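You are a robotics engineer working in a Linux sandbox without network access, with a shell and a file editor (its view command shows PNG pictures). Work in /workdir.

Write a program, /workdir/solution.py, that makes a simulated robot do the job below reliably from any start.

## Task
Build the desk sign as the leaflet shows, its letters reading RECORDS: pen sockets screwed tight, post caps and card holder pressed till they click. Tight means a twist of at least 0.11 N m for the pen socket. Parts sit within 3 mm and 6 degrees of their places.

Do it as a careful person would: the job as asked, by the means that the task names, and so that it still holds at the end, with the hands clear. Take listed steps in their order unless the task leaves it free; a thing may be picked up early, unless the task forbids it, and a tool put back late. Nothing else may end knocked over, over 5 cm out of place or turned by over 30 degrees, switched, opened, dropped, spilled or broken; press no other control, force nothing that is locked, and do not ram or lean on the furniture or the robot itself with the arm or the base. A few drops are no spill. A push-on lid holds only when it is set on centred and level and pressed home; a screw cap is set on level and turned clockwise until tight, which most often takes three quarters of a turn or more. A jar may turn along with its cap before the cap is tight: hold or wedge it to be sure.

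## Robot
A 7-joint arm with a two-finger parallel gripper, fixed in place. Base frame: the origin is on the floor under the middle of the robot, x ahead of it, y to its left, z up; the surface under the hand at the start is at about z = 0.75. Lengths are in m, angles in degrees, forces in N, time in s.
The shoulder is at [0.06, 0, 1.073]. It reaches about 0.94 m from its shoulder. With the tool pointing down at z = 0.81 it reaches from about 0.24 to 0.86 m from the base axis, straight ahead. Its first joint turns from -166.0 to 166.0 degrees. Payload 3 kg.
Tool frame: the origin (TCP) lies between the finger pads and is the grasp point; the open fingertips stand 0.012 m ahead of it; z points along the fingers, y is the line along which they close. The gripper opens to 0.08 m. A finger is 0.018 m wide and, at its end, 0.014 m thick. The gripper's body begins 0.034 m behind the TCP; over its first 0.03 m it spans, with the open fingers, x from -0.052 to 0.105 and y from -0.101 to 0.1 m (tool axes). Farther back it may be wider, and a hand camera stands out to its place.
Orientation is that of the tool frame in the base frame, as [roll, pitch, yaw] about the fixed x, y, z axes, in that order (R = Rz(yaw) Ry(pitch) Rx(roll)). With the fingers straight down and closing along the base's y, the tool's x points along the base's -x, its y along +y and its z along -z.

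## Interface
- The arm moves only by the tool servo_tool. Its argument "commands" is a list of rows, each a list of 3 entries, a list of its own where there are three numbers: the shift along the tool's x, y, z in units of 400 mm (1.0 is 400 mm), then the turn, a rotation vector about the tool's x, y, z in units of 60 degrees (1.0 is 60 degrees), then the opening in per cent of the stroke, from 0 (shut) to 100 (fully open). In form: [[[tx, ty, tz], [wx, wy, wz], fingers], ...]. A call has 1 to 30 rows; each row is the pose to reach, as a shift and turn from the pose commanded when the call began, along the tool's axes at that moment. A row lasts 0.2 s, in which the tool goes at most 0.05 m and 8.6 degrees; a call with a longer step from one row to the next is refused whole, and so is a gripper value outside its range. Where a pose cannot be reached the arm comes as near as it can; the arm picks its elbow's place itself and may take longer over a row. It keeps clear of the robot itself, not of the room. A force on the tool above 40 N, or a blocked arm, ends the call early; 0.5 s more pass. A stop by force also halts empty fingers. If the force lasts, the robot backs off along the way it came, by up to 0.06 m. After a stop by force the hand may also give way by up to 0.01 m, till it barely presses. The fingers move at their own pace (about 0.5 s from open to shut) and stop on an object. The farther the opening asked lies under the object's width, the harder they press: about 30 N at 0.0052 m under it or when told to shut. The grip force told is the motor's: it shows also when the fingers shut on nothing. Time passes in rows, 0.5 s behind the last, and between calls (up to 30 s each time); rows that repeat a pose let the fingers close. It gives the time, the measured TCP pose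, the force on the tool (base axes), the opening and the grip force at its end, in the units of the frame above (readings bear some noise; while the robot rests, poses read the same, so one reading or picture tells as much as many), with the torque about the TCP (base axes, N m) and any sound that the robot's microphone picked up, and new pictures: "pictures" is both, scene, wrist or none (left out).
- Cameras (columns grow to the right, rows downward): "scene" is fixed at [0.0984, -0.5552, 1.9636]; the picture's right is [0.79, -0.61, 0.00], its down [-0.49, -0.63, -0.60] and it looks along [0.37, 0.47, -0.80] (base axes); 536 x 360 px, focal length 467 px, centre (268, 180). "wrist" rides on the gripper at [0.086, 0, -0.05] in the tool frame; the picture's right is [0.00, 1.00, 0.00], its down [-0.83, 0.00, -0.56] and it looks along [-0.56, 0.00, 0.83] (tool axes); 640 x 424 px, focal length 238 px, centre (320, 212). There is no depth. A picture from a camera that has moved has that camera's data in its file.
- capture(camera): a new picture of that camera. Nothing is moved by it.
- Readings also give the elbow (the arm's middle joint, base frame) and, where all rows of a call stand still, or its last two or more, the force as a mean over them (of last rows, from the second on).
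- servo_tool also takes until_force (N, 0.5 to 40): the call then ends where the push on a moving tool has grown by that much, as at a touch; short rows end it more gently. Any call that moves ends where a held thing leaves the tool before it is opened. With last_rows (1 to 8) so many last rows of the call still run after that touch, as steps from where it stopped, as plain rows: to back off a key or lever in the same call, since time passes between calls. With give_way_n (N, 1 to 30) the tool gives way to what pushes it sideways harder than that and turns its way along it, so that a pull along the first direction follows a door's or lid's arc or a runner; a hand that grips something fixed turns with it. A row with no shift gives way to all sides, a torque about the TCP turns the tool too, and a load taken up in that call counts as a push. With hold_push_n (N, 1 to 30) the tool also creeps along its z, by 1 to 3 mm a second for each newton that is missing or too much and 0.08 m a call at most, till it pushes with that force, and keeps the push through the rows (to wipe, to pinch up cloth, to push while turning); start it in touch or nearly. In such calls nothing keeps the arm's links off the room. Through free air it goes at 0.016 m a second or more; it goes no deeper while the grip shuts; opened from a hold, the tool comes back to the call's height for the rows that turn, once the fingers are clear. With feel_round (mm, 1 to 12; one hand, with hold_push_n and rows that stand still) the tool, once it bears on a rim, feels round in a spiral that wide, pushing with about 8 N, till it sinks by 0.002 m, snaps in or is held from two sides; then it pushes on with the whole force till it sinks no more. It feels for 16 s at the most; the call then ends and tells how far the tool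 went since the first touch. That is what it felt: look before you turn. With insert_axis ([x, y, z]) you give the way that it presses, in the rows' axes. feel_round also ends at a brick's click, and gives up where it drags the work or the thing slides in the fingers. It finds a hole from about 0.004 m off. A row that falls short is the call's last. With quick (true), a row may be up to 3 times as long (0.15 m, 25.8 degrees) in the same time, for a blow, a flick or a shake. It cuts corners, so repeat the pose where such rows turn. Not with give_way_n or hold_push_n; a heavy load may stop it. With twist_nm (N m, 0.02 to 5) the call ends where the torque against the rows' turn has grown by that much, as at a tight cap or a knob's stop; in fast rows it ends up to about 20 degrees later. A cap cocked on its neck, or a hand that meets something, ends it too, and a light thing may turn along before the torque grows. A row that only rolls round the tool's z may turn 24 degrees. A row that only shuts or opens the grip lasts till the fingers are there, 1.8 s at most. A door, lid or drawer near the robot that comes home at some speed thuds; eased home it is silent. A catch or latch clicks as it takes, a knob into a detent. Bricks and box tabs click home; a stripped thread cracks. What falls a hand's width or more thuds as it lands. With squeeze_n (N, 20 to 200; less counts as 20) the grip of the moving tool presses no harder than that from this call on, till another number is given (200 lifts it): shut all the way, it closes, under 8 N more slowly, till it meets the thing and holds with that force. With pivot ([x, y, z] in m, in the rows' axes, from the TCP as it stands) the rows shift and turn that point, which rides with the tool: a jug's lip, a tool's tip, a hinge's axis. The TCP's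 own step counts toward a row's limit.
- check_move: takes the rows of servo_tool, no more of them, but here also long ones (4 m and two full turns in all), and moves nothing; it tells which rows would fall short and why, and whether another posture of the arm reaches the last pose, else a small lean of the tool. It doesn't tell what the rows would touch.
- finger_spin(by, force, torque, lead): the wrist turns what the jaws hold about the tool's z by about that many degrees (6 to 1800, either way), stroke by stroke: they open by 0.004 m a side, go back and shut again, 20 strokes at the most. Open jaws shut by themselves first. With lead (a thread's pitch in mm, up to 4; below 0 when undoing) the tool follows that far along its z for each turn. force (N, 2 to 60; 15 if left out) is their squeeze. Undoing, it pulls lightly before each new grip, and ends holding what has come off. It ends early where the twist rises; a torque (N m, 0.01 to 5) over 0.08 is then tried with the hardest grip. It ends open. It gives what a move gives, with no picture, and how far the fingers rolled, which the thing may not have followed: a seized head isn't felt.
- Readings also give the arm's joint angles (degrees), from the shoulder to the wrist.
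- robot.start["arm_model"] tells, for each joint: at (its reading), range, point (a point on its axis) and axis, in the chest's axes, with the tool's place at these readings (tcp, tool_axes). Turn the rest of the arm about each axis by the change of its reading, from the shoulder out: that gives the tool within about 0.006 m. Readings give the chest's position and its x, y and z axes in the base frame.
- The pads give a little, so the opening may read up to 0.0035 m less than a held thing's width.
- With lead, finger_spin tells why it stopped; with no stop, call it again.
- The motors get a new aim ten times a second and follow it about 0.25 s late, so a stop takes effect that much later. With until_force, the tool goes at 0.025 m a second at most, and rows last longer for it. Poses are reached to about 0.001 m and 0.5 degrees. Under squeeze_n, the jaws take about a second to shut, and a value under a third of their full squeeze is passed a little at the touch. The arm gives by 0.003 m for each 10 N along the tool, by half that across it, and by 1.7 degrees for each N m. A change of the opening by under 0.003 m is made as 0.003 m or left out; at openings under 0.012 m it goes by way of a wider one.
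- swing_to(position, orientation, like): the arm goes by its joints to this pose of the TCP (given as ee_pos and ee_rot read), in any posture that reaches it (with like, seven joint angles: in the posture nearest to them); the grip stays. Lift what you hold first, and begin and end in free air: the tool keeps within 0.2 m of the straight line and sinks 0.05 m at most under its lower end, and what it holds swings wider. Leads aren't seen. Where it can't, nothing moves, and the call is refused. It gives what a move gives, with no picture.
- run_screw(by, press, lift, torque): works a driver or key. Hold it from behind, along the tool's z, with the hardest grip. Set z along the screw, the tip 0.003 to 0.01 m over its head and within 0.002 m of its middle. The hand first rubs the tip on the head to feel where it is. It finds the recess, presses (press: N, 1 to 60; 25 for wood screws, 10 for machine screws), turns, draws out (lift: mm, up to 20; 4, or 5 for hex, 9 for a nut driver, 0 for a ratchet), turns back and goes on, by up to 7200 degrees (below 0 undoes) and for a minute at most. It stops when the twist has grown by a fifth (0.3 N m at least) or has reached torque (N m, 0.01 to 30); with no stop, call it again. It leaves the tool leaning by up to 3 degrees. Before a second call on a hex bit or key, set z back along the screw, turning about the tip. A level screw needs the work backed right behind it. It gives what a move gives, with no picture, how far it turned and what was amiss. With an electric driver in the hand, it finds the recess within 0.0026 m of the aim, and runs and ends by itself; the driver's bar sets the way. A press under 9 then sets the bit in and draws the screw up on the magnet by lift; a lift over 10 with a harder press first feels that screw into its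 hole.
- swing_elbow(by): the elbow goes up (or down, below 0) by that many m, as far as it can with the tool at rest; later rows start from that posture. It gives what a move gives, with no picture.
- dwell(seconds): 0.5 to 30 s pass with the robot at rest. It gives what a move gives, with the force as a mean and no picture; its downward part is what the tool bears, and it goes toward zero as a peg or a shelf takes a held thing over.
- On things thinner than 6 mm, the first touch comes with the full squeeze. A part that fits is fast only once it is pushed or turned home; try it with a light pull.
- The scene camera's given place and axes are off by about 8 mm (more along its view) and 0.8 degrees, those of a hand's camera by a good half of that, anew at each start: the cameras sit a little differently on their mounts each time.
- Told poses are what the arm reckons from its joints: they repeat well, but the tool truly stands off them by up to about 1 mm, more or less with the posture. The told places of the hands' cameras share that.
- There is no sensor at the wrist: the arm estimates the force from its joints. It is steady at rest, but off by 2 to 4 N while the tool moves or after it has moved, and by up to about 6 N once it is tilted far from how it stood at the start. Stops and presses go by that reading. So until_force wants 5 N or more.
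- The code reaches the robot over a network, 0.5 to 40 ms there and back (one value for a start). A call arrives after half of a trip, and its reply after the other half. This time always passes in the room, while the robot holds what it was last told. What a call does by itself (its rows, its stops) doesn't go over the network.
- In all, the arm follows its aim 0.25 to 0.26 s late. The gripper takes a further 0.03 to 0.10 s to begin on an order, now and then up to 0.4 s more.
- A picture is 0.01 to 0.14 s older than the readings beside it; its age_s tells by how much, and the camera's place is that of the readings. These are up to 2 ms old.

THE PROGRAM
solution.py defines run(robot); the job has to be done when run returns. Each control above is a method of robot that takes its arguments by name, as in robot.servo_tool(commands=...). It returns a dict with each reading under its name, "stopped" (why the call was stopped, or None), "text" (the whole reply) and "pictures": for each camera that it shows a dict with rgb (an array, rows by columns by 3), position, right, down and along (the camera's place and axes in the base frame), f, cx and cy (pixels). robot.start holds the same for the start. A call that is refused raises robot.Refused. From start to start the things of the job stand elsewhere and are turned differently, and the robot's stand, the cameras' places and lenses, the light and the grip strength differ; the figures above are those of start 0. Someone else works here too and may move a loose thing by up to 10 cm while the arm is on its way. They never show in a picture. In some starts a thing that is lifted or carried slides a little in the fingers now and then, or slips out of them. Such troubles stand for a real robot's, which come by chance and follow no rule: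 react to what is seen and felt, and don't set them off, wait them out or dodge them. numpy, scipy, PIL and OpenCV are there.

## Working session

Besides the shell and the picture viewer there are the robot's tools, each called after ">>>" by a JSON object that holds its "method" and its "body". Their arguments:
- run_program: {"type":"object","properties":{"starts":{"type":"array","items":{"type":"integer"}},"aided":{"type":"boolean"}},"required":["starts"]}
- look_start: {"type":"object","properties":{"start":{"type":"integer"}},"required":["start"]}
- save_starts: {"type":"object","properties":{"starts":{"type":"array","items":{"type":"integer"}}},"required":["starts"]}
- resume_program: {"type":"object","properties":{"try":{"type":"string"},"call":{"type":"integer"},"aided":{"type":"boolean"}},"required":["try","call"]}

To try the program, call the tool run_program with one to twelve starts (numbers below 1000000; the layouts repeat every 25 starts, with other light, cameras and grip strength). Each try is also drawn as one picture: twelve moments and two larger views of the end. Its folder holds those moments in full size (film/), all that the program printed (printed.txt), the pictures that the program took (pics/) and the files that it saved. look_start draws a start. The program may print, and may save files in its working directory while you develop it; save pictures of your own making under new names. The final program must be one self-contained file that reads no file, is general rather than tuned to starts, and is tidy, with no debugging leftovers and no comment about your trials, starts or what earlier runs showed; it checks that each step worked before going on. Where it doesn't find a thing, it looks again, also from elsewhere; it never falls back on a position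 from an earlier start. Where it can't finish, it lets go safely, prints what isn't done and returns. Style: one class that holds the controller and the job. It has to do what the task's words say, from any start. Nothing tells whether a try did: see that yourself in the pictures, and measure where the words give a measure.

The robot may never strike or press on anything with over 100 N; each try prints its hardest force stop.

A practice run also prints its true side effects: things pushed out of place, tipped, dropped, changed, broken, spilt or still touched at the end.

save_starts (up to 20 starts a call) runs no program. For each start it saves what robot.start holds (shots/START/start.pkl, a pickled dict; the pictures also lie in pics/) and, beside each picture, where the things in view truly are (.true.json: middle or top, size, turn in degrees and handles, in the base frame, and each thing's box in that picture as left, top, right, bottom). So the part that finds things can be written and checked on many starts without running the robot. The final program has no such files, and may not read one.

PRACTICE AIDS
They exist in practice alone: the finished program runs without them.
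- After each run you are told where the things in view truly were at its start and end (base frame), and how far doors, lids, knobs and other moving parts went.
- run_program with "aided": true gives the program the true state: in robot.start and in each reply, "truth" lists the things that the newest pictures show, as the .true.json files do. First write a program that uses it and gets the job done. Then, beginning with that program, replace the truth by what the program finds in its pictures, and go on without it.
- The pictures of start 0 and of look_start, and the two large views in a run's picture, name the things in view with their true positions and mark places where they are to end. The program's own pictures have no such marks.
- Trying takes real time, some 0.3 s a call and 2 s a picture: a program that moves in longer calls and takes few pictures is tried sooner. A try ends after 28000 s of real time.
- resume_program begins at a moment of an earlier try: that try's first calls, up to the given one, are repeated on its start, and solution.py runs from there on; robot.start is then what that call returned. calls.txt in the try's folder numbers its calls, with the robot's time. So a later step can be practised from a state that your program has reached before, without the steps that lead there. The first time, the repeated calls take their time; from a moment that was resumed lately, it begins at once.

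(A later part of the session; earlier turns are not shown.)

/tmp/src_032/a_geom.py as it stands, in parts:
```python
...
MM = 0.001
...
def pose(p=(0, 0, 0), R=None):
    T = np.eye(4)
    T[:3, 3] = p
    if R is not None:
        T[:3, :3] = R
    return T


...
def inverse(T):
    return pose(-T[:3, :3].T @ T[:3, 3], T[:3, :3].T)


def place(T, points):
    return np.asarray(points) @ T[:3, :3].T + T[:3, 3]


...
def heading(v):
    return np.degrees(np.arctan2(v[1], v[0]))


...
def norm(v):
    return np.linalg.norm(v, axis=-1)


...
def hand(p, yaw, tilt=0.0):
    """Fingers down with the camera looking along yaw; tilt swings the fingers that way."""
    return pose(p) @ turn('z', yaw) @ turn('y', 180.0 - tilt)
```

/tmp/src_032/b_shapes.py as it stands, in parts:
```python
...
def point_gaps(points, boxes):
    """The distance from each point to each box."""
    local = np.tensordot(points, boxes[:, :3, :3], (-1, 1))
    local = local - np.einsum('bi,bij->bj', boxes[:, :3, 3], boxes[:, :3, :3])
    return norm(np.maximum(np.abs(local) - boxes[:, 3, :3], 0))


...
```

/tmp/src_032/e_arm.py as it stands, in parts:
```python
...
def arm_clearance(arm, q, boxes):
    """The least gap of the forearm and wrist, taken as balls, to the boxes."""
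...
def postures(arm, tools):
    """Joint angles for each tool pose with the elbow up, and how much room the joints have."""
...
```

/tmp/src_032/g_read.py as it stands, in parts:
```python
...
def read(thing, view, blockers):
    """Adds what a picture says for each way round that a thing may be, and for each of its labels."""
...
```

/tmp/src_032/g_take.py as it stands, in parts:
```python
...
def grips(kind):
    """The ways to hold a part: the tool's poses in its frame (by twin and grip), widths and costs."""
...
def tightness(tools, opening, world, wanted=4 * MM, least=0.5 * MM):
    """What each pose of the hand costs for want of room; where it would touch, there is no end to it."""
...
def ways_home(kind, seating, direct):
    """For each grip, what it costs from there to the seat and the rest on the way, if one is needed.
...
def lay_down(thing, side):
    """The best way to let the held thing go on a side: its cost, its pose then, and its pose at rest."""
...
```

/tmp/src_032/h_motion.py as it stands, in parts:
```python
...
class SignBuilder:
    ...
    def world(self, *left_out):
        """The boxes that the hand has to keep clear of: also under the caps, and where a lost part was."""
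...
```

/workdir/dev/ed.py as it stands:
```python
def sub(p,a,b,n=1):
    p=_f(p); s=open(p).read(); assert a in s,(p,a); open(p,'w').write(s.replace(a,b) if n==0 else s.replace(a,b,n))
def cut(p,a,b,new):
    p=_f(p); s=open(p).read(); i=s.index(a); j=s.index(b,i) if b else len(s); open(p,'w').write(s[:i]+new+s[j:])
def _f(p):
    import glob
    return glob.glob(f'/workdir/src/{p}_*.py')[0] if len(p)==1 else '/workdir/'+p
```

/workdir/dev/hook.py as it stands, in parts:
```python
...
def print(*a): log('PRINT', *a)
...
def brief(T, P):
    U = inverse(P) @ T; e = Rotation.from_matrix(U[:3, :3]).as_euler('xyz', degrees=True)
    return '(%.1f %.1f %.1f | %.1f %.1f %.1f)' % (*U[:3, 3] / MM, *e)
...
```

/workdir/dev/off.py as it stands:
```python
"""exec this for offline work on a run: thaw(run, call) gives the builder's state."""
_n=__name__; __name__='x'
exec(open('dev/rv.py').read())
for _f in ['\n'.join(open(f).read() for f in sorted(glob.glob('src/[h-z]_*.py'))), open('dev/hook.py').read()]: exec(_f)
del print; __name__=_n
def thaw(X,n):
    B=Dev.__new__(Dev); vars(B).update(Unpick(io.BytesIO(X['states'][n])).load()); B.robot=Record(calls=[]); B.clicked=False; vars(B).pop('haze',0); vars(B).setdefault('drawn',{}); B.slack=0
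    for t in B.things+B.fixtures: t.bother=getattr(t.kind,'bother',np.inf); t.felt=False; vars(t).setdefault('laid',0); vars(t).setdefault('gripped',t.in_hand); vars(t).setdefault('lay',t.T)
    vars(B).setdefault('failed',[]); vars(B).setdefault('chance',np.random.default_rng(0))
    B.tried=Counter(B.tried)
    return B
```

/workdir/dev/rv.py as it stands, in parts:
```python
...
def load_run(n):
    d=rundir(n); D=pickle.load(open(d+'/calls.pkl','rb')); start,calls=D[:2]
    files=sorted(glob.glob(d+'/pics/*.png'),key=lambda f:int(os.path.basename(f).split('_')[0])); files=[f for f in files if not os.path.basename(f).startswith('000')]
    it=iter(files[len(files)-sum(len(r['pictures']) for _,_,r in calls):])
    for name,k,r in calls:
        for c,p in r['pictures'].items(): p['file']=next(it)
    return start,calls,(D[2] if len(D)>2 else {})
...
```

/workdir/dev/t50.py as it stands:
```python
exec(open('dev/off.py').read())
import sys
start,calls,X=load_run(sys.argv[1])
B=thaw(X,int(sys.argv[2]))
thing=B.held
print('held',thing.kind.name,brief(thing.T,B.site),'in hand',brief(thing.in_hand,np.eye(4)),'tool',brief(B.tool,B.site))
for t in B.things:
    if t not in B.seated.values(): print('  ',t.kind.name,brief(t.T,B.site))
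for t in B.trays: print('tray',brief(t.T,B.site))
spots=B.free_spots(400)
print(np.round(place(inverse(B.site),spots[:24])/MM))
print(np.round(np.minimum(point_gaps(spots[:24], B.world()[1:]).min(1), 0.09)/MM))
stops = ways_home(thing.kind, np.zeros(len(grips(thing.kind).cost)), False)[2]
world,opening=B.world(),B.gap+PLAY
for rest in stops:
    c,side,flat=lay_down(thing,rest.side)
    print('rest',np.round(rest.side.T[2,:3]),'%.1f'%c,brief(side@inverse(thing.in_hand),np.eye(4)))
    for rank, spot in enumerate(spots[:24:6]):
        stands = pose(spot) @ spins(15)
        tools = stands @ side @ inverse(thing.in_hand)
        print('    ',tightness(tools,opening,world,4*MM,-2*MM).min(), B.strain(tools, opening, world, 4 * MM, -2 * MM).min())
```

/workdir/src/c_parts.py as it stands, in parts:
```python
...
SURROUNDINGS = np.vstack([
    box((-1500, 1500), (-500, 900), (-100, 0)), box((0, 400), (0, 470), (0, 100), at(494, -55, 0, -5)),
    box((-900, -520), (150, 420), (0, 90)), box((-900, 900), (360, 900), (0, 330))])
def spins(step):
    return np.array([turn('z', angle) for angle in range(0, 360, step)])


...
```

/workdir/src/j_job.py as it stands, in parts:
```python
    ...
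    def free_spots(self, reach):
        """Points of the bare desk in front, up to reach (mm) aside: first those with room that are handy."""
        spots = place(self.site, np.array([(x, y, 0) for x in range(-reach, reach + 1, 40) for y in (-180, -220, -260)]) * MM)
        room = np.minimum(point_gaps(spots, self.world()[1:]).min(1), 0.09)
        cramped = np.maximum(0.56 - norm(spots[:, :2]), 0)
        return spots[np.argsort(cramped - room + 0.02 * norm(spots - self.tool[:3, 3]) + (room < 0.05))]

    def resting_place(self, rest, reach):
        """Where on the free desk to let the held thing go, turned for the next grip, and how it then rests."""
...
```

```bash
cd /workdir; cat src/e_arm.py; cat >> dev/t50.py <<'EOF'
rest=stops[2]
c,side,flat=lay_down(thing,rest.side)
print('site',B.site[:3,3],heading(B.site[:3,0]))
for spot in spots[:24:3]:
    stands = pose(spot) @ spins(15)
    tools = stands @ side @ inverse(thing.in_hand)
    q,spare=postures(B.arm,tools)
    print(np.round(spot,3),np.round(tightness(tools,opening,world,4*MM,-2*MM),1)[::3],np.round(spare)[::3],np.round(arm_clearance(B.arm,q,world)/MM)[::3])
EOF
OMP_NUM_THREADS=1 python dev/t50.py 032_start75 679 | tail -12
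```

```text
# ---------------------------------------------------------------- the arm

CAMERA = pose((0.086, 0, -0.05)) @ turn('y', -34.2) @ turn('z', 90)     # on the hand, as told
FINGERTIP, WIDE = 12 * MM, 80 * MM
STRAIGHT = 30       # the elbow's angle at which the arm is all but stretched
HAND_BODY = np.vstack([
    box((-22, 22), (-102, 102), (-50, -34)), box((-27, 27), (-102, 102), (-70, -50)),
    box((-33, 33), (-102, 102), (-105, -70)), box((-45, 45), (-92, 92), (-155, -100)),
    box((-53, -20), (-32, 32), (-85, -43)), box((25, 85), (-9, 9), (-92, -58)), box((-17, 17), (-12, 12), (-28, 1), CAMERA)])
SHUT_FINGERS = np.vstack([box((-wide, wide), side * np.array(y), z) for side in (-1, 1) for wide, y, z in (
    (9.5, (0, 14.7), (-13, 12.3)), (11, (2.5, 21), (-21, -9)), (11, (2.5, 27), (-40, -21)))])
FACING = np.array([1.0, 0.0, 0.0])
OPEN_FINGERS = make_shape(      # their lines that face the camera, by y and z, and the side that is paler
    [edge_rows([9, side * y0, z0], [9, side * y1, z1], FACING, FACING, HOLLOW, (0, side * paler, 0), 1.5)
     for side in (-1, 1) for y0, z0, y1, z1, paler in (
         (49.3, -5, 49.3, 9, 1), (54.4, -5, 54.4, 9, -1), (40.5, 9.7, 54, 9.7, 0), (47.4, -5.9, 40, -12.3, 1), (56.3, -6, 65, -19.5, -1))],
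    [block(18, 108, -20, 10)])


def finger_boxes(gap):
    """The fingers at an opening, or at each of a list of openings."""
    boxes = np.tile(SHUT_FINGERS, np.shape(gap) + (1, 1, 1))
    boxes[..., 1, 3] += np.multiply.outer(gap, np.sign(SHUT_FINGERS[:, 1, 3])) / 2
    return boxes


def arm_model(start):
    """The joints' axes and the tool's pose at the start readings, in the base frame."""
    model = start['arm_model']
    chest = pose(start['chest position'], Rotation.from_matrix(np.array(start['chest axes']).T).as_matrix())
    tool = pose(model['tcp'], Rotation.from_matrix(np.array(model['tool_axes']).T).as_matrix())
    axes = unit(np.array(model['axis'])) @ chest[:3, :3].T
    return Record(axes=axes, points=place(chest, model['point']), tool=chest @ tool,
                  skews=np.cross(axes[:, None], -np.eye(3)),
                  angles=np.array(model['at']), limits=np.array(model['range']).T)


def forward(arm, q):
    """For a stack of joint angles: the tool's poses, the joints' axes and points on them."""
    R, p = np.tile(np.eye(3), (len(q), 1, 1)), np.zeros((len(q), 3))
    axes, points = [], []
    for angle, axis, K, point in zip(np.radians(q - arm.angles).T, arm.axes, arm.skews, arm.points):
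        axes.append(R @ axis)
        points.append(R @ point + p)
        R = R @ (np.eye(3) + np.sin(angle)[:, None, None] * K + (1 - np.cos(angle))[:, None, None] * (K @ K))
        p = points[-1] - R @ point
    T = np.tile(np.eye(4), (len(q), 1, 1))
    T[:, :3, :3], T[:, :3, 3] = R, p
    return T @ arm.tool, np.stack(axes, 1), np.stack(points, 1)


def follow(arm, q, paths):
    """The joint angles along paths (step, path, 4, 4) with the least joint motion, and the miss."""
    q, trail, miss = np.array(q, float), [], 0.0
    for goals in paths:
        for _ in range(3):
            T, axes, points = forward(arm, q)
            error = np.c_[goals[:, :3, 3] - T[:, :3, 3],
                          0.5 * np.cross(T[:, :3, :3], goals[:, :3, :3], axis=1).sum(2)]
            J = np.concatenate([np.cross(axes, T[:, None, :3, 3] - points), axes], 2)
            step = (J @ np.linalg.solve(J.swapaxes(1, 2) @ J + 1e-4 * np.eye(6), error[..., None]))[..., 0]
            q = q + np.degrees(step) / np.maximum(np.abs(step).max(1, keepdims=True) / np.radians(25), 1)
            q[:, 3] = np.maximum(q[:, 3], STRAIGHT)
        trail.append(q)
        miss = np.maximum(miss, norm(error))
    return np.array(trail), miss


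def joint_room(arm, q):
    """How many degrees the joints are from their ends, and elbow and wrist from being straight."""
    room = np.minimum(q - arm.limits[0], arm.limits[1] - q).min(-1)
    return np.minimum(room, np.minimum(q[..., 3] - STRAIGHT, q[..., 5] - 6))


def arm_clearance(arm, q, boxes):
    """The least gap of the forearm and wrist, taken as balls, to the boxes."""
    T, axes, points = forward(arm, q)
    elbow, wrist, along, side = points[:, 3], points[:, 4], axes[:, 4], axes[:, 5]
    housing = [T[:, :3, 3] - back * T[:, :3, 2] for back in (0.16, 0.19, 0.22, 0.245)]
    balls = [(elbow, 0.10), (wrist - 0.33 * along, 0.08), (wrist - 0.25 * along, 0.07), (wrist, 0.058),
             ((wrist + housing[1]) / 2, 0.06)] + [(centre, 0.052) for centre in housing]
    balls += [(wrist + 0.072 * side - back * along, 0.058) for back in (0, 0.06, 0.12, 0.18)]
    centres, radii = zip(*balls)
    return (point_gaps(np.stack(centres, 1), boxes).min(2) - radii).min(1)


def yaw_and_lean(T):
    """A hand pose as the yaw of the upright hand and the turn that then leans it."""
    axis = np.cross(-UP, T[:3, 2])
    lean = unit(axis) * np.arctan2(norm(axis), -T[2, 2])
    yaw = heading(-Rotation.from_rotvec(-lean).apply(T[:3, 0]))
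    return yaw, turn('z', -yaw)[:3, :3] @ lean


def blend(A, B, shares, long_way=False):
    """Poses between two poses of the hand: straight in place, even in yaw and in lean."""
    (yaw_a, lean_a), (yaw_b, lean_b) = yaw_and_lean(A), yaw_and_lean(B)
    swing = wrap(yaw_b - yaw_a)
    swing -= long_way * np.copysign(360, swing)
    shares = np.asarray(shares, float)[:, None]
    R = (Rotation.from_rotvec((yaw_a + shares * swing) * UP, degrees=True)
         * Rotation.from_rotvec(lean_a + shares * (lean_b - lean_a)) * Rotation.from_rotvec([0, np.pi, 0]))
    out = np.tile(np.eye(4), (len(shares), 1, 1))
    out[:, :3, :3], out[:, :3, 3] = R.as_matrix(), A[:3, 3] + shares * (B[:3, 3] - A[:3, 3])
    return out


def waypoints(A, B, long_way=False, stride=0.035, swing=7.0):
    """The poses from A (left out) to B, at most stride and swing apart."""
    rough = blend(A, B, np.linspace(0, 1, 9), long_way)
    angle = 8 * max(norm(turn_between(a, b)) for a, b in zip(rough, rough[1:]))
    count = max(1, int(np.ceil(max(norm(B[:3, 3] - A[:3, 3]) / stride, angle / swing))))
    return blend(A, B, np.arange(1, count + 1) / count, long_way)


def postures(arm, tools):
    """Joint angles for each tool pose with the elbow up, and how much room the joints have."""
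    paths, seeds = [], []
    for T in tools:
        bearing = heading(T[:3, 3] - arm.points[0])
        yaw = bearing + np.clip(wrap(yaw_and_lean(T)[0] - bearing - 45), -160, 160) + 45
        seeds.append([bearing, 25, 0, 120, 0, 35, bearing - yaw])
        paths.append(blend(hand(T[:3, 3], yaw), T, [0, 0, 0.2, 0.4, 0.6, 0.8, 1, 1]))
    paths = np.array(paths).swapaxes(0, 1)
    q = follow(arm, seeds, paths[:-1])[0][-1]
    (q,), miss = follow(arm, q, paths[-1:])
    q = wrap(q - arm.limits.mean(0)) + arm.limits.mean(0)
    return q, np.where(miss < 0.002, joint_room(arm, q), -99)

     inf inf
     inf inf
     inf inf
site [0.63527443 0.06033191 0.75      ] -89.84725246428165
[0.455 0.06  0.75 ] [0.  0.  1.4 0.  0.  0.  1.5 0. ] [ 1.  1.  1.  1.  1.  1.  1. -4.] [118. 118. 118. 117. 117. 117. 118. 118.]
[0.455 0.1   0.75 ] [0.5 0.  1.5 0.  0.5 0.  1.5 0. ] [ 2.  2.  2.  2.  2.  2.  2. -0.] [96. 96. 96. 96. 96. 96. 96. 96.]
[0.415 0.02  0.75 ] [0. 0. 0. 0. 0. 0. 0. 0.] [-3. -4. -4. -4. -3. -3. -3. -7.] [124. 124. 124. 124. 124. 124. 124. 124.]
[ 0.416 -0.06   0.75 ] [0. 0. 0. 0. 0. 0. 0. 0.] [-3. -3. -3. -3. -3. -3. -3. -3.] [124. 124. 124. 124. 124. 124. 124. 124.]
[0.375 0.14  0.75 ] [1.5 1.4 0.  0.  1.4 1.5 0.  0. ] [-5. -5. -5. -5. -5. -5. -4. -4.] [100. 100. 100. 100. 100. 100. 100. 100.]
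[ 0.375 -0.02   0.75 ] [0. 0. 0. 0. 0. 0. 0. 0.] [-8. -8. -8. -8. -8. -8. -7. -7.] [124. 124. 124. 124. 124. 124. 124. 124.]
[0.414 0.38  0.75 ] [inf inf inf inf inf inf inf inf] [-10.  13.  13.  13.  13.  13.  13.  14.] [75. 75. 75. 74. 74. 74. 74. 75.]
[0.454 0.42  0.75 ] [inf inf inf inf inf inf inf inf] [-11.  19.  19.  19.  19.  19.  20.  20.] [73. 73. 73. 73. 73. 73. 73. 73.]
```

```bash
cd /workdir; cat >> dev/t50.py <<'EOF'
print(B.arm.limits)
for r in (0.38,0.42,0.46,0.5,0.54):
    for z in (0.766,0.79):
        q,spare=postures(B.arm,[hand((r,0,z),0)]); print(r,z,np.round(q),np.round(spare))
print(np.round(SURROUNDINGS[:,:3,3]/MM), np.round(SURROUNDINGS[:,3,:3]/MM))
EOF
OMP_NUM_THREADS=1 python dev/t50.py 032_start75 679 | tail -32; grep -n "free_spots" src/*.py; ls runs/032_start75 runs/032_start75/film
```

```text
     inf inf
     inf inf
     inf inf
     inf inf
site [0.63527443 0.06033191 0.75      ] -89.84725246428165
[0.455 0.06  0.75 ] [0.  0.  1.4 0.  0.  0.  1.5 0. ] [ 1.  1.  1.  1.  1.  1.  1. -4.] [118. 118. 118. 117. 117. 117. 118. 118.]
[0.455 0.1   0.75 ] [0.5 0.  1.5 0.  0.5 0.  1.5 0. ] [ 2.  2.  2.  2.  2.  2.  2. -0.] [96. 96. 96. 96. 96. 96. 96. 96.]
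[0.415 0.02  0.75 ] [0. 0. 0. 0. 0. 0. 0. 0.] [-3. -4. -4. -4. -3. -3. -3. -7.] [124. 124. 124. 124. 124. 124. 124. 124.]
[ 0.416 -0.06   0.75 ] [0. 0. 0. 0. 0. 0. 0. 0.] [-3. -3. -3. -3. -3. -3. -3. -3.] [124. 124. 124. 124. 124. 124. 124. 124.]
[0.375 0.14  0.75 ] [1.5 1.4 0.  0.  1.4 1.5 0.  0. ] [-5. -5. -5. -5. -5. -5. -4. -4.] [100. 100. 100. 100. 100. 100. 100. 100.]
[ 0.375 -0.02   0.75 ] [0. 0. 0. 0. 0. 0. 0. 0.] [-8. -8. -8. -8. -8. -8. -7. -7.] [124. 124. 124. 124. 124. 124. 124. 124.]
[0.414 0.38  0.75 ] [inf inf inf inf inf inf inf inf] [-10.  13.  13.  13.  13.  13.  13.  14.] [75. 75. 75. 74. 74. 74. 74. 75.]
[0.454 0.42  0.75 ] [inf inf inf inf inf inf inf inf] [-11.  19.  19.  19.  19.  19.  20.  20.] [73. 73. 73. 73. 73. 73. 73. 73.]
[[-164.  -99. -164.    6. -164.  -33. -209.]
 [ 164.   99.  164.  174.  164.  179.  119.]]
0.38 0.766 [[  0.  14.  -0. 167.  -0.  -1.   0.]] [-7.]
0.38 0.79 [[  0.   8.  -0. 168.  -0.   4.   0.]] [-2.]
0.42 0.766 [[  0.  17.  -0. 160.  -0.   3.   0.]] [-3.]
0.42 0.79 [[  0.  11.  -0. 162.  -0.   7.   0.]] [1.]
0.46 0.766 [[  0.  19.  -0. 154.  -0.   7.   0.]] [1.]
0.46 0.79 [[  0.  14.  -0. 155.  -0.  11.   0.]] [5.]
0.5 0.766 [[  0.  22.  -0. 146.  -0.  11.   0.]] [5.]
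0.5 0.79 [[  0.  18.  -0. 148.  -0.  14.   0.]] [8.]
0.54 0.766 [[  0.  26.  -0. 139.  -0.  15.   0.]] [9.]
0.54 0.79 [[  0.  22.  -0. 140.  -0.  18.   0.]] [12.]
[[   0.  200.  -50.]
 [ 714.  162.   50.]
 [-710.  285.   45.]
 [   0.  630.  165.]] [[1500.  700.   50.]
 [ 200.  235.   50.]
 [ 190.  135.   45.]
 [ 900.  270.  165.]]
src/j_job.py:221:        stands = np.array([pose(spot) @ turn('z', heading(thing.T[:3, 0])) for spot in self.free_spots(400)[:40]])
src/j_job.py:295:    def free_spots(self, reach):
src/j_job.py:307:        for rank, spot in enumerate(self.free_spots(reach)[:24:2]):
src/j_job.py:635:            self.travel(shifted(self.tool, self.free_spots(400)[0] + 0.15 * UP - self.tool[:3, 3]))
runs/032_start75:
calls.pkl
calls.txt
film
film.png
log.txt
pics
printed.txt
solution.py

runs/032_start75/film:
00_0s.png
01_27s.png
02_67s.png
03_120s.png
04_170s.png
05_282s.png
06_423s.png
07_603s.png
08_841s.png
09_1037s.png
10_1344s.png
11_1420s.png
```

```bash
cd /workdir; python - <<'EOF'
exec(open('dev/ed.py').read())
sub('j','''        """Points of the bare desk in front, up to reach (mm) aside: first those with room that are handy."""
        spots = place(self.site, np.array([(x, y, 0) for x in range(-reach, reach + 1, 40) for y in (-180, -220, -260)]) * MM)
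        room = np.minimum(point_gaps(spots, self.world()[1:]).min(1), 0.09)
        cramped = np.maximum(0.56 - norm(spots[:, :2]), 0)
''','''        """Points of the desk up to reach (mm) aside: first those with room that are well in front and handy."""
        x, y = np.mgrid[-reach:reach + 1:40, -260:141:40].reshape(2, -1) * MM
        spots = place(self.site, np.c_[x, y, 0 * x])
        room = np.minimum(point_gaps(spots, self.world()[1:]).min(1), 0.09)
        cramped = np.maximum(0.56 - norm(spots[:, :2]), 0) + 0.15 * (y > -0.16)
''')
sub('j','self.free_spots(reach)[:24:2]','self.free_spots(reach)[:120:2]')
EOF
cat > dev/t51.py <<'EOF'
exec(open('dev/off.py').read())
import sys,time
start,calls,X=load_run(sys.argv[1])
B=thaw(X,int(sys.argv[2]))
thing=B.held
stops = ways_home(thing.kind, np.zeros(len(grips(thing.kind).cost)), False)[2]
for reach in (400,120):
  for rest in stops:
    t=time.time()
    try: g,f=B.resting_place(rest,reach); print(brief(g,B.site), brief(g@inverse(thing.in_hand),B.site),time.time()-t)
    except Trouble as e: print(e,time.time()-t)
EOF
OMP_NUM_THREADS=1 python dev/t51.py 032_start75 679
for r in runs/03[12]*; do echo -n "$r: "; grep ^STEP $r/log.txt | awk '{print $3}' | sort -n | uniq -c | awk '$1>2{printf "seat%s:%s ",$2,$1}'; echo; done; grep -h PRINT runs/032_start90/log.txt runs/032_start78/log.txt runs/032_start77/log.txt
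```

```text
the letter cannot be put down so 0.8407309055328369
the letter cannot be put down so 0.8027791976928711
(-308.9 79.0 8.0 | -90.0 0.0 149.8) (-319.5 60.9 16.0 | -180.0 0.2 -120.2) 0.23015189170837402
the letter cannot be put down so 0.8114428520202637
the letter cannot be put down so 0.8154940605163574
the letter cannot be put down so 0.8538706302642822
the letter cannot be put down so 0.40854310989379883
the letter cannot be put down so 0.3583204746246338
(5.8 -118.8 8.0 | -90.0 0.0 164.8) (0.3 -139.0 16.0 | -180.0 0.2 -105.2) 0.4414794445037842
the letter cannot be put down so 0.37666773796081543
the letter cannot be put down so 0.3700571060180664
the letter cannot be put down so 0.3833913803100586
runs/031_start110: seat0:5 seat1:4 
runs/031_start72: seat0:3 seat1:3 
runs/031_start73: seat0:5 seat1:5 
runs/031_start74: seat0:4 seat1:3 seat12:3 
runs/031_start76: seat0:3 seat1:4 seat15:3 
runs/031_start82: seat0:3 seat1:3 
runs/031_start87: seat0:3 seat1:3 
runs/031_start89: seat0:3 seat1:4 
runs/031_start91: seat0:3 seat1:4 seat19:3 
runs/031_start92: seat0:3 seat1:4 seat11:3 
runs/031_start93: seat0:3 seat1:4 seat15:3 
runs/031_start94: seat0:3 seat1:7 
runs/032_start112: seat0:4 seat1:3 seat6:4 seat15:3 seat18:4 
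runs/032_start75: seat0:4 seat1:3 seat6:9 seat8:4 seat13:15 
runs/032_start77: seat0:7 seat1:4 
runs/032_start78: seat0:3 seat1:3 seat4:3 
runs/032_start79: seat0:3 seat1:3 seat6:3 seat18:3 
runs/032_start80: seat0:3 seat1:6 
runs/032_start81: seat0:3 seat1:3 
runs/032_start83: seat0:3 seat1:4 seat15:3 
runs/032_start84: seat0:3 seat1:4 seat15:7 
runs/032_start86: seat0:3 seat1:4 
runs/032_start88: seat0:3 seat1:5 seat8:3 
runs/032_start90: seat0:5 seat1:4 seat14:6 
PRINT the post cap slipped out
PRINT the letter slipped out
PRINT no letter reads O
PRINT no letter reads O
PRINT no letter reads O
PRINT the sign is built
PRINT the name plate slipped out
PRINT no name plate is to be seen
PRINT the post cap slipped out
PRINT the sign is built
PRINT the pen socket is not where it was
PRINT the pen socket slipped out
PRINT the red pen has moved
PRINT the sign is built
```

```bash
cd /workdir; awk '/^STEP/{p=($3==6||$3==8)} p' runs/032_start75/log.txt | grep -v "servo_\|follow\|seat \[" | cut -c1-190; echo; awk '/^STEP/{p=($3==4)} p' runs/032_start78/log.txt | grep -v "follow\|seat \[" | cut -c1-190
```

```text
STEP #277 6 post cap  
  TAKE #277 letter None (-208.4 -217.9 -0.0 | 0.0 0.0 170.8) tool (-208.4 -217.9 22.0 | 180.0 -15.0 -9.2) open 22 cost 3.2 aside cpu 54
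   refit #280 letter 0.99 (-208.0 -218.4 -0.0 | 0.0 -0.0 171.2) [0.4 -0.5 0.0 | 0.0 0.0 0.4] [5.2 3. ]
   refit #283 letter 0.79 (-207.7 -218.5 -0.0 | 0.0 -0.0 171.4) [0.3 -0.1 0.0 | -0.0 0.0 0.2] [6.5 3.8]
   hold #289 0.75 [0.1 -0.0 0.3 | 0.0 -0.2 -0.1]
   refit #294 letter 0.97 (-121.0 -179.5 -0.0 | 0.0 -0.0 164.6) [-0.8 0.1 -0.0 | -0.0 0.0 -0.2] [9.  5.5]
STEP #294 6 post cap  
  SLIDE #294 tray (-325.0 15.7 -0.0 | 0.0 0.0 -0.0) by [  -0. -170.    0.] tool (-325.0 15.7 26.0 | 180.0 -0.0 14.8) cost 19.0
STEP #304 6 post cap  
  SLIDE #304 post cap (-435.9 154.8 -0.0 | -0.0 -0.0 99.9) by [ 10. -59.   0.] tool (-435.9 152.7 28.8 | 180.0 -45.0 89.8) cost 12.3
   refit #308 post cap 0.53 (-436.0 154.5 -0.0 | 0.0 0.0 99.3) [-0.1 -0.3 0.0 | -0.0 -0.0 -0.5] [ 0.  -0.7]
   refit #315 post cap 0.04 (-425.7 95.4 -0.0 | 0.0 0.0 99.3) [0.0 0.0 0.0 | 0.0 0.0 0.0] [ 0.  -0.7]
  FORGET #315 post cap (-425.7 95.4 -0.0 | 0.0 0.0 99.3)
PRINT the post cap is not where it was
STEP #317 6 post cap  
  FOUND #326 post cap 0.73 (-407.4 185.6 -0.0 | -0.0 0.0 111.7)
  SEEK #326 post cap 1 -> 0
  TAKE #326 letter None (-350.8 151.6 -0.0 | -0.0 0.0 169.2) tool (-350.8 151.6 30.0 | -180.0 30.0 -10.8) open 22 cost 3.9 aside cpu 66
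   refit #330 letter 0.83 (-349.8 151.8 -0.0 | 0.0 -0.0 169.1) [1.0 0.1 0.0 | -0.0 0.0 -0.1] [6.6 0. ]
   refit #333 letter 0.80 (-350.4 152.8 -0.0 | 0.0 -0.0 165.8) [-0.6 1.0 -0.0 | 0.0 0.0 -3.3] [6.6 0. ]
   hold #340 0.64 [0.2 0.0 0.8 | -0.2 -0.3 0.1]
   refit #345 letter 0.85 (1.8 -179.7 0.0 | 0.0 -0.0 -165.2) [1.0 0.2 0.0 | -0.0 0.0 -0.0] [7.9 0. ]
STEP #345 6 post cap  
  SLIDE #345 post cap (-407.4 185.6 -0.0 | -0.0 0.0 111.7) by [ -3. -20.   0.] tool (-407.0 184.9 29.0 | 180.0 -40.0 119.8) cost 13.0
   refit #348 post cap 0.84 (-407.7 186.2 -0.0 | -0.0 0.0 111.6) [-0.3 0.6 -0.0 | 0.0 0.0 -0.0] [ 0.  -0.7]
   refit #355 post cap 0.62 (-409.3 177.9 -0.0 | -0.0 0.0 114.3) [1.2 11.4 -0.0 | -0.0 -0.0 2.7] [ 0. -1.]
STEP #355 6 post cap  
  SLIDE #355 post cap (-409.3 177.9 -0.0 | -0.0 0.0 114.3) by [ 16. -36.   0.] tool (-409.6 178.3 29.0 | 180.0 -35.0 119.8) cost 11.3
   refit #359 post cap 0.63 (-409.6 178.4 -0.0 | -0.0 0.0 112.1) [-0.3 0.6 -0.0 | -0.0 -0.0 -2.2] [ 0.  -1.2]
   refit #366 post cap 0.63 (-393.1 142.0 -0.0 | -0.0 0.0 112.1) [0.0 0.0 0.0 | 0.0 0.0 0.0] [ 0.  -1.2]
STEP #366 6 post cap  
  TAKE #366 post cap   (-393.1 142.0 -0.0 | -0.0 0.0 112.1) tool (-390.9 136.4 17.4 | 180.0 -30.0 112.1) open 31 cost 5.5 home cpu 73
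   refit #368 post cap 0.12 (-393.1 142.0 -0.0 | -0.0 0.0 112.1) [0.0 0.0 0.0 | 0.0 0.0 0.0] [ 0.  -1.2]
  FORGET #368 post cap (-393.1 142.0 -0.0 | -0.0 0.0 112.1)
PRINT the post cap is not where it was
STEP #370 6 post cap  
  FOUND #376 post cap 0.77 (-406.7 171.3 -0.0 | -0.0 0.0 111.2)
  SEEK #376 post cap 1 -> 0
  TAKE #376 post cap   (-406.7 171.3 -0.0 | -0.0 0.0 111.2) tool (-404.6 165.7 17.4 | 180.0 -30.0 111.2) open 31 cost 6.0 home cpu 74
   refit #379 post cap 0.77 (-406.5 171.8 -0.0 | -0.0 0.0 111.9) [0.3 0.5 -0.0 | -0.0 -0.0 0.6] [ 0. -2.]
   refit #382 post cap 0.69 (-406.5 171.7 -0.0 | -0.0 0.0 111.8) [-0.0 -0.1 -0.0 | -0.0 -0.0 -0.1] [ 0.  -2.4]
  OVER #384
   hold #390 0.81 [-4.3 0.3 1.7 | -0.1 -17.9 -0.1]
   refit #390 post 0.71 (92.4 57.8 8.0 | 0.0 -0.0 -179.6) [-0.3 0.0 -0.0 | 0.0 -0.0 0.8] [ 9.1 -0. ]
   hold #393 0.84 [-1.2 -0.3 -0.4 | 0.1 -1.2 -0.1]
   refit #393 post 0.71 (92.8 57.9 8.0 | 0.0 0.0 -179.8) [0.0 0.0 0.0 | 0.0 0.0 0.0] [ 9.1 -0. ]
  OVER #399
   hold #401 0.83 [-0.2 -0.9 0.1 | 0.0 -0.3 -0.0]
   refit #401 post 0.71 (92.6 57.5 8.0 | -0.0 0.0 -179.8) [0.0 0.0 0.0 | 0.0 0.0 0.0] [ 9.1 -0. ]
  OVER #407
   hold #409 0.68 [0.0 0.4 -0.0 | 0.1 -0.3 -0.1]
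   refit #409 post 0.71 (92.7 57.6 8.0 | -0.0 0.0 -179.7) [0.0 0.0 0.0 | 0.0 0.0 0.0] [ 9.1 -0. ]
PRINT the post cap does not go in
   hold #422 0.78 [6.3 0.6 -2.1 | -0.1 21.0 0.2]
PRINT the post cap cannot be put down so
STEP #422 6 post cap  
  OVER #422
   hold #427 0.69 [0.2 -0.1 0.6 | -0.0 -3.3 0.0]
   refit #427 post 0.65 (93.5 57.3 8.0 | -0.0 0.0 179.3) [0.7 -0.3 0.0 | 0.0 0.0 -1.0] [ 9.4 -0. ]
   hold #429 0.71 [-0.0 0.1 -0.0 | 0.1 -0.8 0.0]
   refit #429 post 0.86 (92.9 57.5 8.0 | -0.0 0.0 -179.9) [-0.5 0.1 -0.0 | 0.0 0.0 0.9] [ 9.6 -0. ]
   inserted #432 [0.4 0.5 1.9 | 0.2 0.1 -0.1]
STEP #468 8 inkpot  
  TAKE #481 inkpot None (335.0 -151.0 14.0 | 0.0 0.0 -103.3) tool (335.0 -151.0 54.0 | 180.0 0.0 166.7) open 36 cost 1.6 home cpu 80
   refit #483 inkpot 0.73 (335.3 -151.5 14.0 | 0.0 0.0 -104.9) [0.4 -0.5 0.0 | -0.0 -0.0 -1.6] 
   refit #486 inkpot 0.69 (334.8 -151.3 14.0 | 0.0 0.0 -104.6) [-0.5 0.2 -0.0 | -0.0 0.0 0.4] 
  OVER #488
  FORGET #489 inkpot (302.1 -135.1 108.0 | -0.0 -0.1 -74.7)
PRINT the inkpot slipped out
STEP #491 8 inkpot  
  FORGET #500 red pen (424.9 -18.4 18.0 | 1.5 -1.5 -0.1)
  FORGET #500 blue pen (364.9 -21.1 18.0 | 0.0 -1.5 -0.0)
  FORGET #500 clip pot (269.5 -113.6 14.0 | -0.0 -0.0 89.9)
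  FOUND #500 blue pen 0.79 (365.5 -22.4 17.7 | -5.8 -0.6 0.0)
  FOUND #500 red pen 0.73 (425.4 -23.2 17.8 | -6.5 -0.3 0.0)
  FOUND #500 clip pot 0.87 (207.9 -70.8 14.0 | 0.0 -0.0 89.8)
  FOUND #500 inkpot 0.71 (262.7 -110.3 25.5 | 90.0 0.0 -165.9)
  SEEK #500 inkpot 1 -> 0
  TAKE #510 inkpot None (262.8 -109.8 25.5 | 90.0 0.0 -165.6) tool (259.8 -98.1 33.5 | -180.0 -0.0 -75.6) open 36 cost 12.8 aside cpu 92
   refit #513 inkpot 0.71 (262.6 -109.8 25.5 | 90.0 0.0 -165.4) [-0.3 -0.1 -0.0 | -0.0 -0.0 0.2] 
   refit #516 inkpot 0.55 (262.3 -110.0 25.5 | 90.0 0.0 -165.7) [-0.1 -0.1 -0.0 | -0.0 -0.0 -0.3] 
   hold #522 0.56 [0.0 0.1 0.1 | 0.2 1.0 0.3]
   refit #527 inkpot 0.59 (380.4 -278.9 11.5 | 90.0 0.0 134.4) [-0.6 0.1 0.0 | 0.0 -0.0 -0.4] 
STEP #527 8 inkpot  
  TAKE #527 inkpot None (380.4 -278.9 11.5 | 90.0 0.0 134.4) tool (404.7 -255.1 21.9 | 180.0 30.0 44.4) open 36 cost 10.6 aside cpu 92
   refit #531 inkpot 0.59 (380.6 -278.5 11.5 | 90.0 0.0 134.2) [0.3 0.3 0.0 | 0.0 -0.0 -0.2] 
   refit #534 inkpot 0.75 (380.9 -279.0 11.5 | 90.0 0.0 134.9) [0.0 -0.2 -0.0 | -0.0 0.0 0.7] 
   hold #542 0.74 [0.0 0.1 0.0 | 0.1 -0.3 -0.0]
   refit #547 inkpot 0.68 (399.4 -259.7 -0.0 | -0.0 -0.0 -146.0) [-0.3 0.2 -0.0 | 0.0 0.0 4.1] 
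STEP #547 8 inkpot  
  TAKE #547 inkpot None (399.4 -259.7 -0.0 | -0.0 -0.0 -146.0) tool (399.4 -259.7 40.0 | -180.0 -0.0 124.0) open 36 cost 2.0 home cpu 93
   refit #550 inkpot 0.72 (399.7 -259.8 -0.0 | -0.0 -0.0 -147.3) [0.3 -0.1 0.0 | -0.0 0.0 -1.3] 
   refit #553 inkpot 0.64 (399.7 -259.4 -0.0 | -0.0 -0.0 -148.7) [0.0 0.4 -0.0 | 0.0 0.0 -1.4] 
  OVER #556
   hold #562 0.62 [-0.3 -0.1 4.2 | 0.1 0.2 -0.2]
   hold #564 0.60 [-0.0 -0.0 -0.1 | -0.1 -0.1 -0.2]
   inserted #567 [-0.5 0.2 0.5 | 0.2 0.1 -0.2]
   refit #570 inkpot 0.70 (22.5 -5.8 16.0 | 0.0 -0.0 -0.3) [-0.0 0.4 -0.0 | -0.0 -0.0 -0.1] 
   misfit 0.13

STEP #214 4 name plate  
  TAKE #214 name plate None (-324.8 115.2 8.0 | 0.0 0.0 -0.1) tool (-303.8 115.2 42.0 | -180.0 0.0 -0.1) open 11 cost 0.3 home cpu 44
   refit #218 name plate 0.81 (-324.4 115.5 8.0 | 0.0 0.0 -0.0) [0.3 0.3 -0.0 | -0.0 -0.0 0.0] [0. 0.]
     #220 servo_ until_for=9 z 42.5 F [-0.6, 0.3, -0.4] gap 18.9  
   refit #221 name plate 0.72 (-323.9 115.6 8.0 | 0.0 0.0 -0.0) [0.5 0.1 -0.0 | -0.0 0.0 0.0] [0. 0.]
  OVER #223
     #224 servo_  z 144.2 F [-0.2, 0.6, -0.8] gap 0.0 row 4: the held thing left the tool 
  FORGET #224 name plate (-323.4 114.9 109.7 | -0.3 -0.1 0.0)
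PRINT the name plate slipped out
STEP #226 4 name plate  
  SEEK #273 name plate 1 -> 1
PRINT no name plate is to be seen
STEP #275 4 name plate  
  FOUND #319 name plate 0.54 (-326.0 113.7 9.2 | -1.9 -2.1 -0.1)
  SEEK #319 name plate 1 -> 0
  TAKE #319 name plate None (-326.0 113.7 9.2 | -1.9 -2.1 -0.1) tool (-306.2 114.9 43.9 | 178.1 -2.1 -0.1) open 11 cost 0.3 home cpu 67
   refit #322 name plate 0.56 (-320.9 113.2 9.2 | -1.9 -2.1 0.1) [5.1 -0.5 -0.0 | -0.0 0.0 0.1] [0. 0.]
     #324 servo_ until_for=9 z 43.0 F [-0.2, 2.1, 1.8] gap 19.2  
   refit #325 name plate 0.51 (-315.6 113.0 9.2 | -1.9 -2.1 0.3) [5.3 -0.2 -0.0 | 0.0 -0.0 0.3] [0. 0.]
  OVER #328
     #331 servo_ until_for=9 z 144.6 F [-0.8, 2.2, 0.4] gap 5.1  
   hold #332 0.70 [3.4 0.6 4.3 | 0.1 3.1 -0.4]
     #336 servo_ until_for=15 z 64.9 F [-0.7, 1.4, 0.2] gap 5.1  
     #337 servo_ until_for=15 z 33.0 F [-1.7, 1.5, 7.3] gap 5.1  
     #340 servo_ until_for=9 z 35.4 F [-0.2, -0.9, -0.6] gap 13.0  
   hold #343 0.72 [3.8 -0.3 0.2 | -0.2 -0.4 0.2]
     #345 servo_ until_for=9 z 145.5 F [-0.5, 0.8, 1.3] gap 5.1  
   hold #346 0.64 [1.0 0.5 3.7 | 0.3 1.6 -0.4]
   refit #346 post 0.81 (-86.6 57.5 8.0 | 0.0 -0.0 -0.3) [0.0 0.0 0.0 | 0.0 0.0 0.0] [7.1 0. ]
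   refit #346 post 0.80 (92.8 56.7 8.0 | -0.0 0.0 179.4) [0.4 0.2 -0.0 | -0.0 0.0 -0.2] [ 7.9 -0.1]
     #347 servo_ until_for=9 z 149.1 F [-1.0, 1.0, -1.0] gap 5.1  
   hold #348 0.67 [0.0 0.1 0.0 | -0.0 0.1 -0.1]
   refit #348 post 0.81 (-86.7 57.4 8.0 | 0.0 -0.0 -0.3) [0.0 0.0 0.0 | 0.0 0.0 0.0] [7.1 0. ]
   refit #348 post 0.84 (92.8 56.7 8.0 | -0.0 0.0 179.4) [0.1 0.0 -0.0 | -0.0 0.0 -0.1] [ 8.8 -0.1]
     #351 servo_ until_for=7 z 94.8 F [-0.3, 1.7, 0.7] gap 5.1  
     #352 servo_ until_for=7 z 59.7 F [1.1, 0.6, 0.1] gap 5.1 row 25: touch 
   inserted #352 [-0.5 0.3 -3.4 | -0.1 -0.3 0.1]
   refit #355 name plate 0.97 (1.6 57.8 24.0 | -0.0 0.0 -0.4) [-1.5 0.4 0.0 | -0.0 0.0 -0.0] [0. 0.]
   misfit 0.53
```

```bash
cd /workdir; cat src/i_look.py
```

```text
    def find_plinth(self):
        """Finds the plinth, and with it the camera's true place on the hand."""
        picture = self.robot.start['pictures']['scene']
        for eye in ((0, -100, 270), (0, -160, 330), (0, -60, 240)):
            self.site = site = plinth_site(picture)
            self.fixtures = [make_thing(LEAFLET, site @ at(-10, 120))]
            front = heading(site[:3, 1])
            views = [self.look_near(site, (0, 0, 20), eye, yaw=front, tilt=0)]
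            turns = [site @ turn('z', angle) for angle in range(-10, 11)]
            T = best_start(PLINTH, turns, views, NO_BOXES, grid(70, 2), 200)[0]
            T, match = fit(PLINTH, T, views, NO_BOXES, FREE[:3] + FLAT[3:])
            self.site = shifted(T, (DESK - T[2, 3]) * UP)
            if match > 0.5:
                break
            picture = self.robot.capture(camera='scene')['pictures']['scene']
        else:
            raise Trouble('the plinth is not to be seen')
        self.fixtures = [make_thing(LEAFLET, self.site @ at(-10, 140))]
        for eye, yaw, tilt in (((0, -150, 170), 0, 15), ((-90, -50, 200), -70, 0), ((0, -30, 230), 0, -30),
                               ((90, -50, 200), 70, 0), ((20, 20, 220), 150, -15)):
            views.append(self.look_near(self.site, (0, -25, 20), eye, yaw=front + yaw, tilt=tilt))
        self.site, self.mount = fit_mount(PLINTH, self.site, views)
        self.plinth = make_thing(PLINTH, self.site)
        self.fixtures.append(self.plinth)

    def tour(self, stops, height):
        """Pictures of the desk from the stops that the hand can get to."""
        views = []
        for point, eye in stops:
            try:
                views.append(self.look_near(self.site, (*point, 0), (*eye, height)))
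            except Trouble:
                continue
        return views

    def survey(self):
        """Finds the trays, the leaflet and the parts."""
        views, found = self.tour(TOUR, 270), []
        for kind, T in ((LETTER_TRAY, at(-325, 15)), (FITTINGS_TRAY, at(325, 15)), (LEAFLET, at(-10, 152))):
            turns = [self.site @ T @ turn('z', angle) for angle in np.arange(-15, 15.1, 1.5)]
            T = best_start(kind, turns, views, NO_BOXES, grid(36, 3), 60)[0]
            found.append(make_thing(kind, *fit(kind, T, views, NO_BOXES, FLAT, (5, 4, 3, 2, 2))))
        self.trays, self.fixtures = found[:2], found + [self.plinth]
        self.balance(views)
        self.search(views, PARTS)

    def balance(self, views):
        """Takes the camera's colour cast and brightness from the trays and the desk."""
        def colour(points):
            return np.median(np.vstack([sample(view.rgb, project(view, points)[None])[0][in_sight(view, points, NO_BOXES)]
                                        for view in views]), 0)
        self.gains[:] = WOOD / colour(np.vstack([place(tray.T, grid(100, 20, (TRAY_TOP,))) for tray in self.trays]))
        desk = place(self.site @ at(0, -210), grid(80, 10) * [5, 1, 1])
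        self.gains *= min(DESK_SHADE / (self.gains * colour(desk)).mean(), 1)

    def missing(self, kind):
        return kind.count - sum(thing.kind is kind for thing in self.things)

    def adopt(self, guesses, least, views):
        """Takes the best of the guesses for true, as far as such parts are missing; what was wrong before counts less."""
        guesses = list(guesses)
        for thing in guesses:
            thing.worth = thing.score - 0.1 * sum(alike(thing, other) for other in self.lost)
        for thing in sorted(guesses, key=lambda guess: -guess.worth):
            hosts = [self.seated.get(host) for seat in self.tried if seat.kind is thing.kind for host in seat.hosts]
            if (min(thing.score, thing.worth + 0.1) > least and self.missing(thing.kind)
                    and not any(overlap(thing, other) for other in self.things if other not in hosts)):
                blockers = self.blockers()
                self.things.append(thing)
                for view in views:
                    read(thing, view, blockers)

    def level(self, points, grow=0.0):
        """The height of the desk, tray or plinth at the points."""
        z = np.full(points.shape[:-1], self.site[2, 3])
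        for top in self.fixtures:
            if top.kind is not LEAFLET:
                half = top.kind.boxes[0, 3, :3]
                over = (np.abs(place(inverse(top.T), points)[..., :2]) < half[:2] + grow).all(-1)
                z = np.where(over, np.maximum(z, top.T[2, 3] + 2 * half[2]), z)
        return z

    def levels(self, point):
        """The heights on which a part near the point may rest."""
        return sorted({float(self.level(point, grow)) for grow in (-0.015, 0, 0.015)})

    def at_rest(self, thing):
        """Whether a thing could lie so: not sunk into what bears it, and not in the air."""
        boxes = boxes_of(thing)[None]
        solid = [moved_boxes(top.T, LEAFLET.core) for top in self.fixtures if top.kind is LEAFLET]
        return (middle(thing)[2] > self.level(middle(thing)) + 1 * MM and clearance(boxes, self.world(), 5 * MM)[0] < 5 * MM
                and clearance(boxes, np.vstack([moved_boxes(self.site, SURROUNDINGS[1:]), *solid]), 0)[0] > -8 * MM)

    def search(self, views, kinds):
        """Finds the parts of these kinds that are missing and that the views show."""
        blockers = self.blockers()
        berths = [(kind, self.trays[tray].T @ T) for tray, kind, T in BERTHS]
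        berths += [(seat.kind, self.plinth.T @ seat.T) for seat in self.tried if seat not in self.seated]
        self.adopt([refined(kind, T, best_views(views, kind, T, blockers, 5), blockers)
                    for kind, T in berths if kind in kinds and self.missing(kind)], 0.3, views)
        x, y = np.meshgrid(np.arange(-600, 560, 4), np.arange(-400, 360, 4))
        points = place(self.site, np.dstack([x, y, 0 * x]) * MM)
        points[..., 2] = self.level(points)
        blockers, guesses = self.blockers(), []
        for kind in filter(self.missing, kinds):
            spots = itertools.chain(*zip(*(colour_spots(kind, points, height * MM, views, blockers) for height in kind.probes)))
            for count, spot in enumerate(itertools.islice(spots, 20), 1):
                guesses += filter(self.at_rest, guess_at(kind, spot, self.levels(spot), views, blockers))
                good = {tuple(np.round(middle(g) / 0.02)) for g in guesses if g.kind is kind and g.score > 0.55}
                if count >= self.missing(kind) + 3 and len(good) >= self.missing(kind):
                    break
        self.adopt(guesses, 0.45, views)
        for kind in filter(self.missing, kinds):
            free = [g for g in guesses if g.kind is kind and not any(overlap(g, o) for o in self.things)]
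            for guess in sorted(free, key=lambda g: -g.score)[:2]:
                self.adopt(filter(self.at_rest, guess_leaning(kind, middle(guess), views, self.blockers())), 0.45, views)

    def look_round(self, point, radius, height, count):
        """Pictures of a point from several sides."""
        x, y, _ = place(inverse(self.site), point) / MM
        turns = np.radians(-90 + 360 * np.arange(count) / count)
        return self.tour([((x, y), (x + radius * np.cos(a), y + radius * np.sin(a))) for a in turns], height)

    def seek(self, kind):
        """Looks for missing parts: where one was last, then all over the desk, each time from other places."""
        places = [middle(thing) for thing in self.lost if thing.kind is kind]
        for wide in (False, True) if places else (True,):
            if self.missing(kind):
                stops = TOUR[::-1] + self.chance.uniform(-50, 50, (len(TOUR), 1, 2))
                views = self.tour(stops, 230) if wide else self.look_round(places[-1], 80, 220, 3)
                for top in (self.plinth, *self.trays):
                    self.follow_up(top, views)
                self.review(views)
                self.search(views, PARTS)

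    def forget(self, thing):
        self.things.remove(thing)
        self.lost.append(thing)
        self.seated = {seat: other for seat, other in self.seated.items() if other is not thing}

    def review(self, views):
        """Forgets the things that the views should show well and don't."""
        fast = [self.seated.get(seat) for seat in self.fastened]
        for thing in [thing for thing in self.things if thing is not self.held and thing not in fast]:
            kind, blockers = thing.kind, self.blockers(thing)
            some = [view for view in best_views(views, kind, thing.T, blockers, 3) if norm(view.T[:3, 3] - middle(thing)) < 0.35
                    and edges_in_view(kind, thing.T, view, blockers).share > 0.6]
            if len(some) > 1 and fit(kind, thing.T, some, blockers, (1, 1, 1, 2, 2, 2), (3, 2, 2))[1] < 0.25:
                self.forget(thing)

    def load(self, top):
        """The parts that stand on the plinth or on a tray."""
        return [thing for thing in self.things if thing is not self.held
                and (np.abs(place(inverse(top.T), middle(thing))[:2]) < top.kind.boxes[0, 3, :2]).all()]

    def follow_up(self, top, views, far=True):
        """Fits the plinth or a tray to new pictures, and moves all that stands on it along."""
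        load = self.load(top)
        fixed = {thing: seat.T for seat, thing in self.seated.items()} if top is self.plinth else {
            thing: inverse(top.T) @ thing.T for thing in load}
        edges = np.vstack([top.kind.edges[:0]] + [moved_edges(T, thing.kind.edges) for thing, T in fixed.items()])
        shape = make_shape([top.kind.edges, edges[edges[:, 2] > 2 * top.kind.boxes[0, 3, 2]]],
                           [block(1, 1, 0, 1), top.kind.boxes[1:], *(moved_boxes(T, thing.kind.boxes) for thing, T in fixed.items())], True)
        blockers = self.blockers(top, *fixed)
        shown = sorted(((edges_in_view(shape, top.T, view, blockers).X, view) for view in views), key=lambda pair: -len(pair[0]))
        views = [view for points, view in shown[:6] if len(points) > (150 if far else 40)]
        if not views:
            return 0.0
        T, match = fit(shape, top.T, views, blockers, FLAT, (5, 4, 3, 2, 2))
        for enough, shifts, angles in ((0.8, grid(9, 1), np.arange(-3, 4)), (0.4 * far, grid(105, 3), np.arange(-15, 16, 1.5))):
            if match < enough:
                turns = [spun(top.T, shown[0][0].mean(0), UP, angle) for angle in angles]
                start = best_start(shape, turns, views[:2], blockers, shifts, 150)[0]
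                other, better = fit(shape, start, views, blockers, FLAT, (5, 4, 3, 2, 2))
                if better > 1.1 * match:
                    T, match = other, better
        if match > 0.3:
            for thing in load:
                thing.T = T @ inverse(top.T) @ thing.T
            top.T = T
        return match

    def check_plinth(self):
        """Looks at the whole plinth, which may have moved."""
        front = heading(self.plinth.T[:3, 1])
        views = [self.look_near(self.plinth.T, (0, -20, 20), (0, -110, 250), yaw=front, tilt=0)]
        if self.follow_up(self.plinth, views) < 0.35:
            raise Trouble('the plinth is not where it was')

    def refit(self, thing, view, reach=12):
        """Fits a thing that is at rest to one more picture; tells whether it may be there."""
        kind, blockers = thing.kind, self.blockers(thing)
        turning = (kind.wobble, kind.wobble, 5) if leans_in_hole(kind, thing.T) else (0.01, 0.01, 5)
        if edges_in_view(kind, thing.T, view, blockers).share < 0.25:
            return True
        T, thing.score = sighted(kind, thing.T, view, blockers, (1.5, 1.5, 0.6), turning)
        if thing.score < 0.8:
            angles = np.linspace(-reach, reach, 7) * 0.04 / norm(kind.size) if abs(thing.T[2, 2]) < 0.97 or not kind.round else [0]
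            turns, shifts = [spun(thing.T, middle(thing), UP, angle) for angle in angles], grid(reach, 0.75)
            if leans_in_hole(kind, thing.T):
                turns, shifts = leanings(kind, thing.T, 1.3 * reach), grid(1.5, 1.5)
            start = best_start(kind, turns, [view], blockers, shifts, 120)[0]
            other, match = sighted(kind, start, view, blockers, (3, 3, 0.6), turning)
            if match > 1.2 * thing.score + 0.05:
                T, thing.score = other, match
        if thing.score > 0.33:
            thing.T = shifted(T, (thing.T[2, 3] - T[2, 3]) * UP)
            read(thing, view, blockers)
        return thing.score > 0.33

    def make_sure_of(self, thing, view, reach=12):
        if not self.refit(thing, view, reach):
            self.forget(thing)
            raise Trouble(f'the {thing.kind.name} is not where it was')

    def look_again(self, thing):
        """Finds out from close by which way up a part lies."""
        kind, views, blockers = thing.kind, self.look_round(middle(thing), 70, 160, 3), self.blockers(thing)
        guesses = [refined(kind, thing.T, views, blockers)]
        guesses += filter(self.at_rest, guess_at(kind, middle(thing), self.levels(middle(thing)), views, blockers))
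        thing.T = max(guesses, key=lambda guess: guess.score).T

    def inspect(self, thing, sure):
        """Looks at a thing's telling faces, one after the other, till sure() holds."""
        normals = [thing.T[:3, 2], -thing.T[:3, 2]] + [thing.T[:3, 1], -thing.T[:3, 1]] * bool(thing.kind.prints)
        sights = [unit(normal + 0.9 * UP) for normal in normals if normal[2] > -0.5]
        for sight in sorted(sights, key=lambda sight: norm(middle(thing) + 0.15 * sight - self.tool[:3, 3])):
            if sure():
                break
            try:
                view = self.look_at(middle(thing), middle(thing) + 0.15 * sight)
            except Trouble:
                continue
            self.make_sure_of(thing, view)
```

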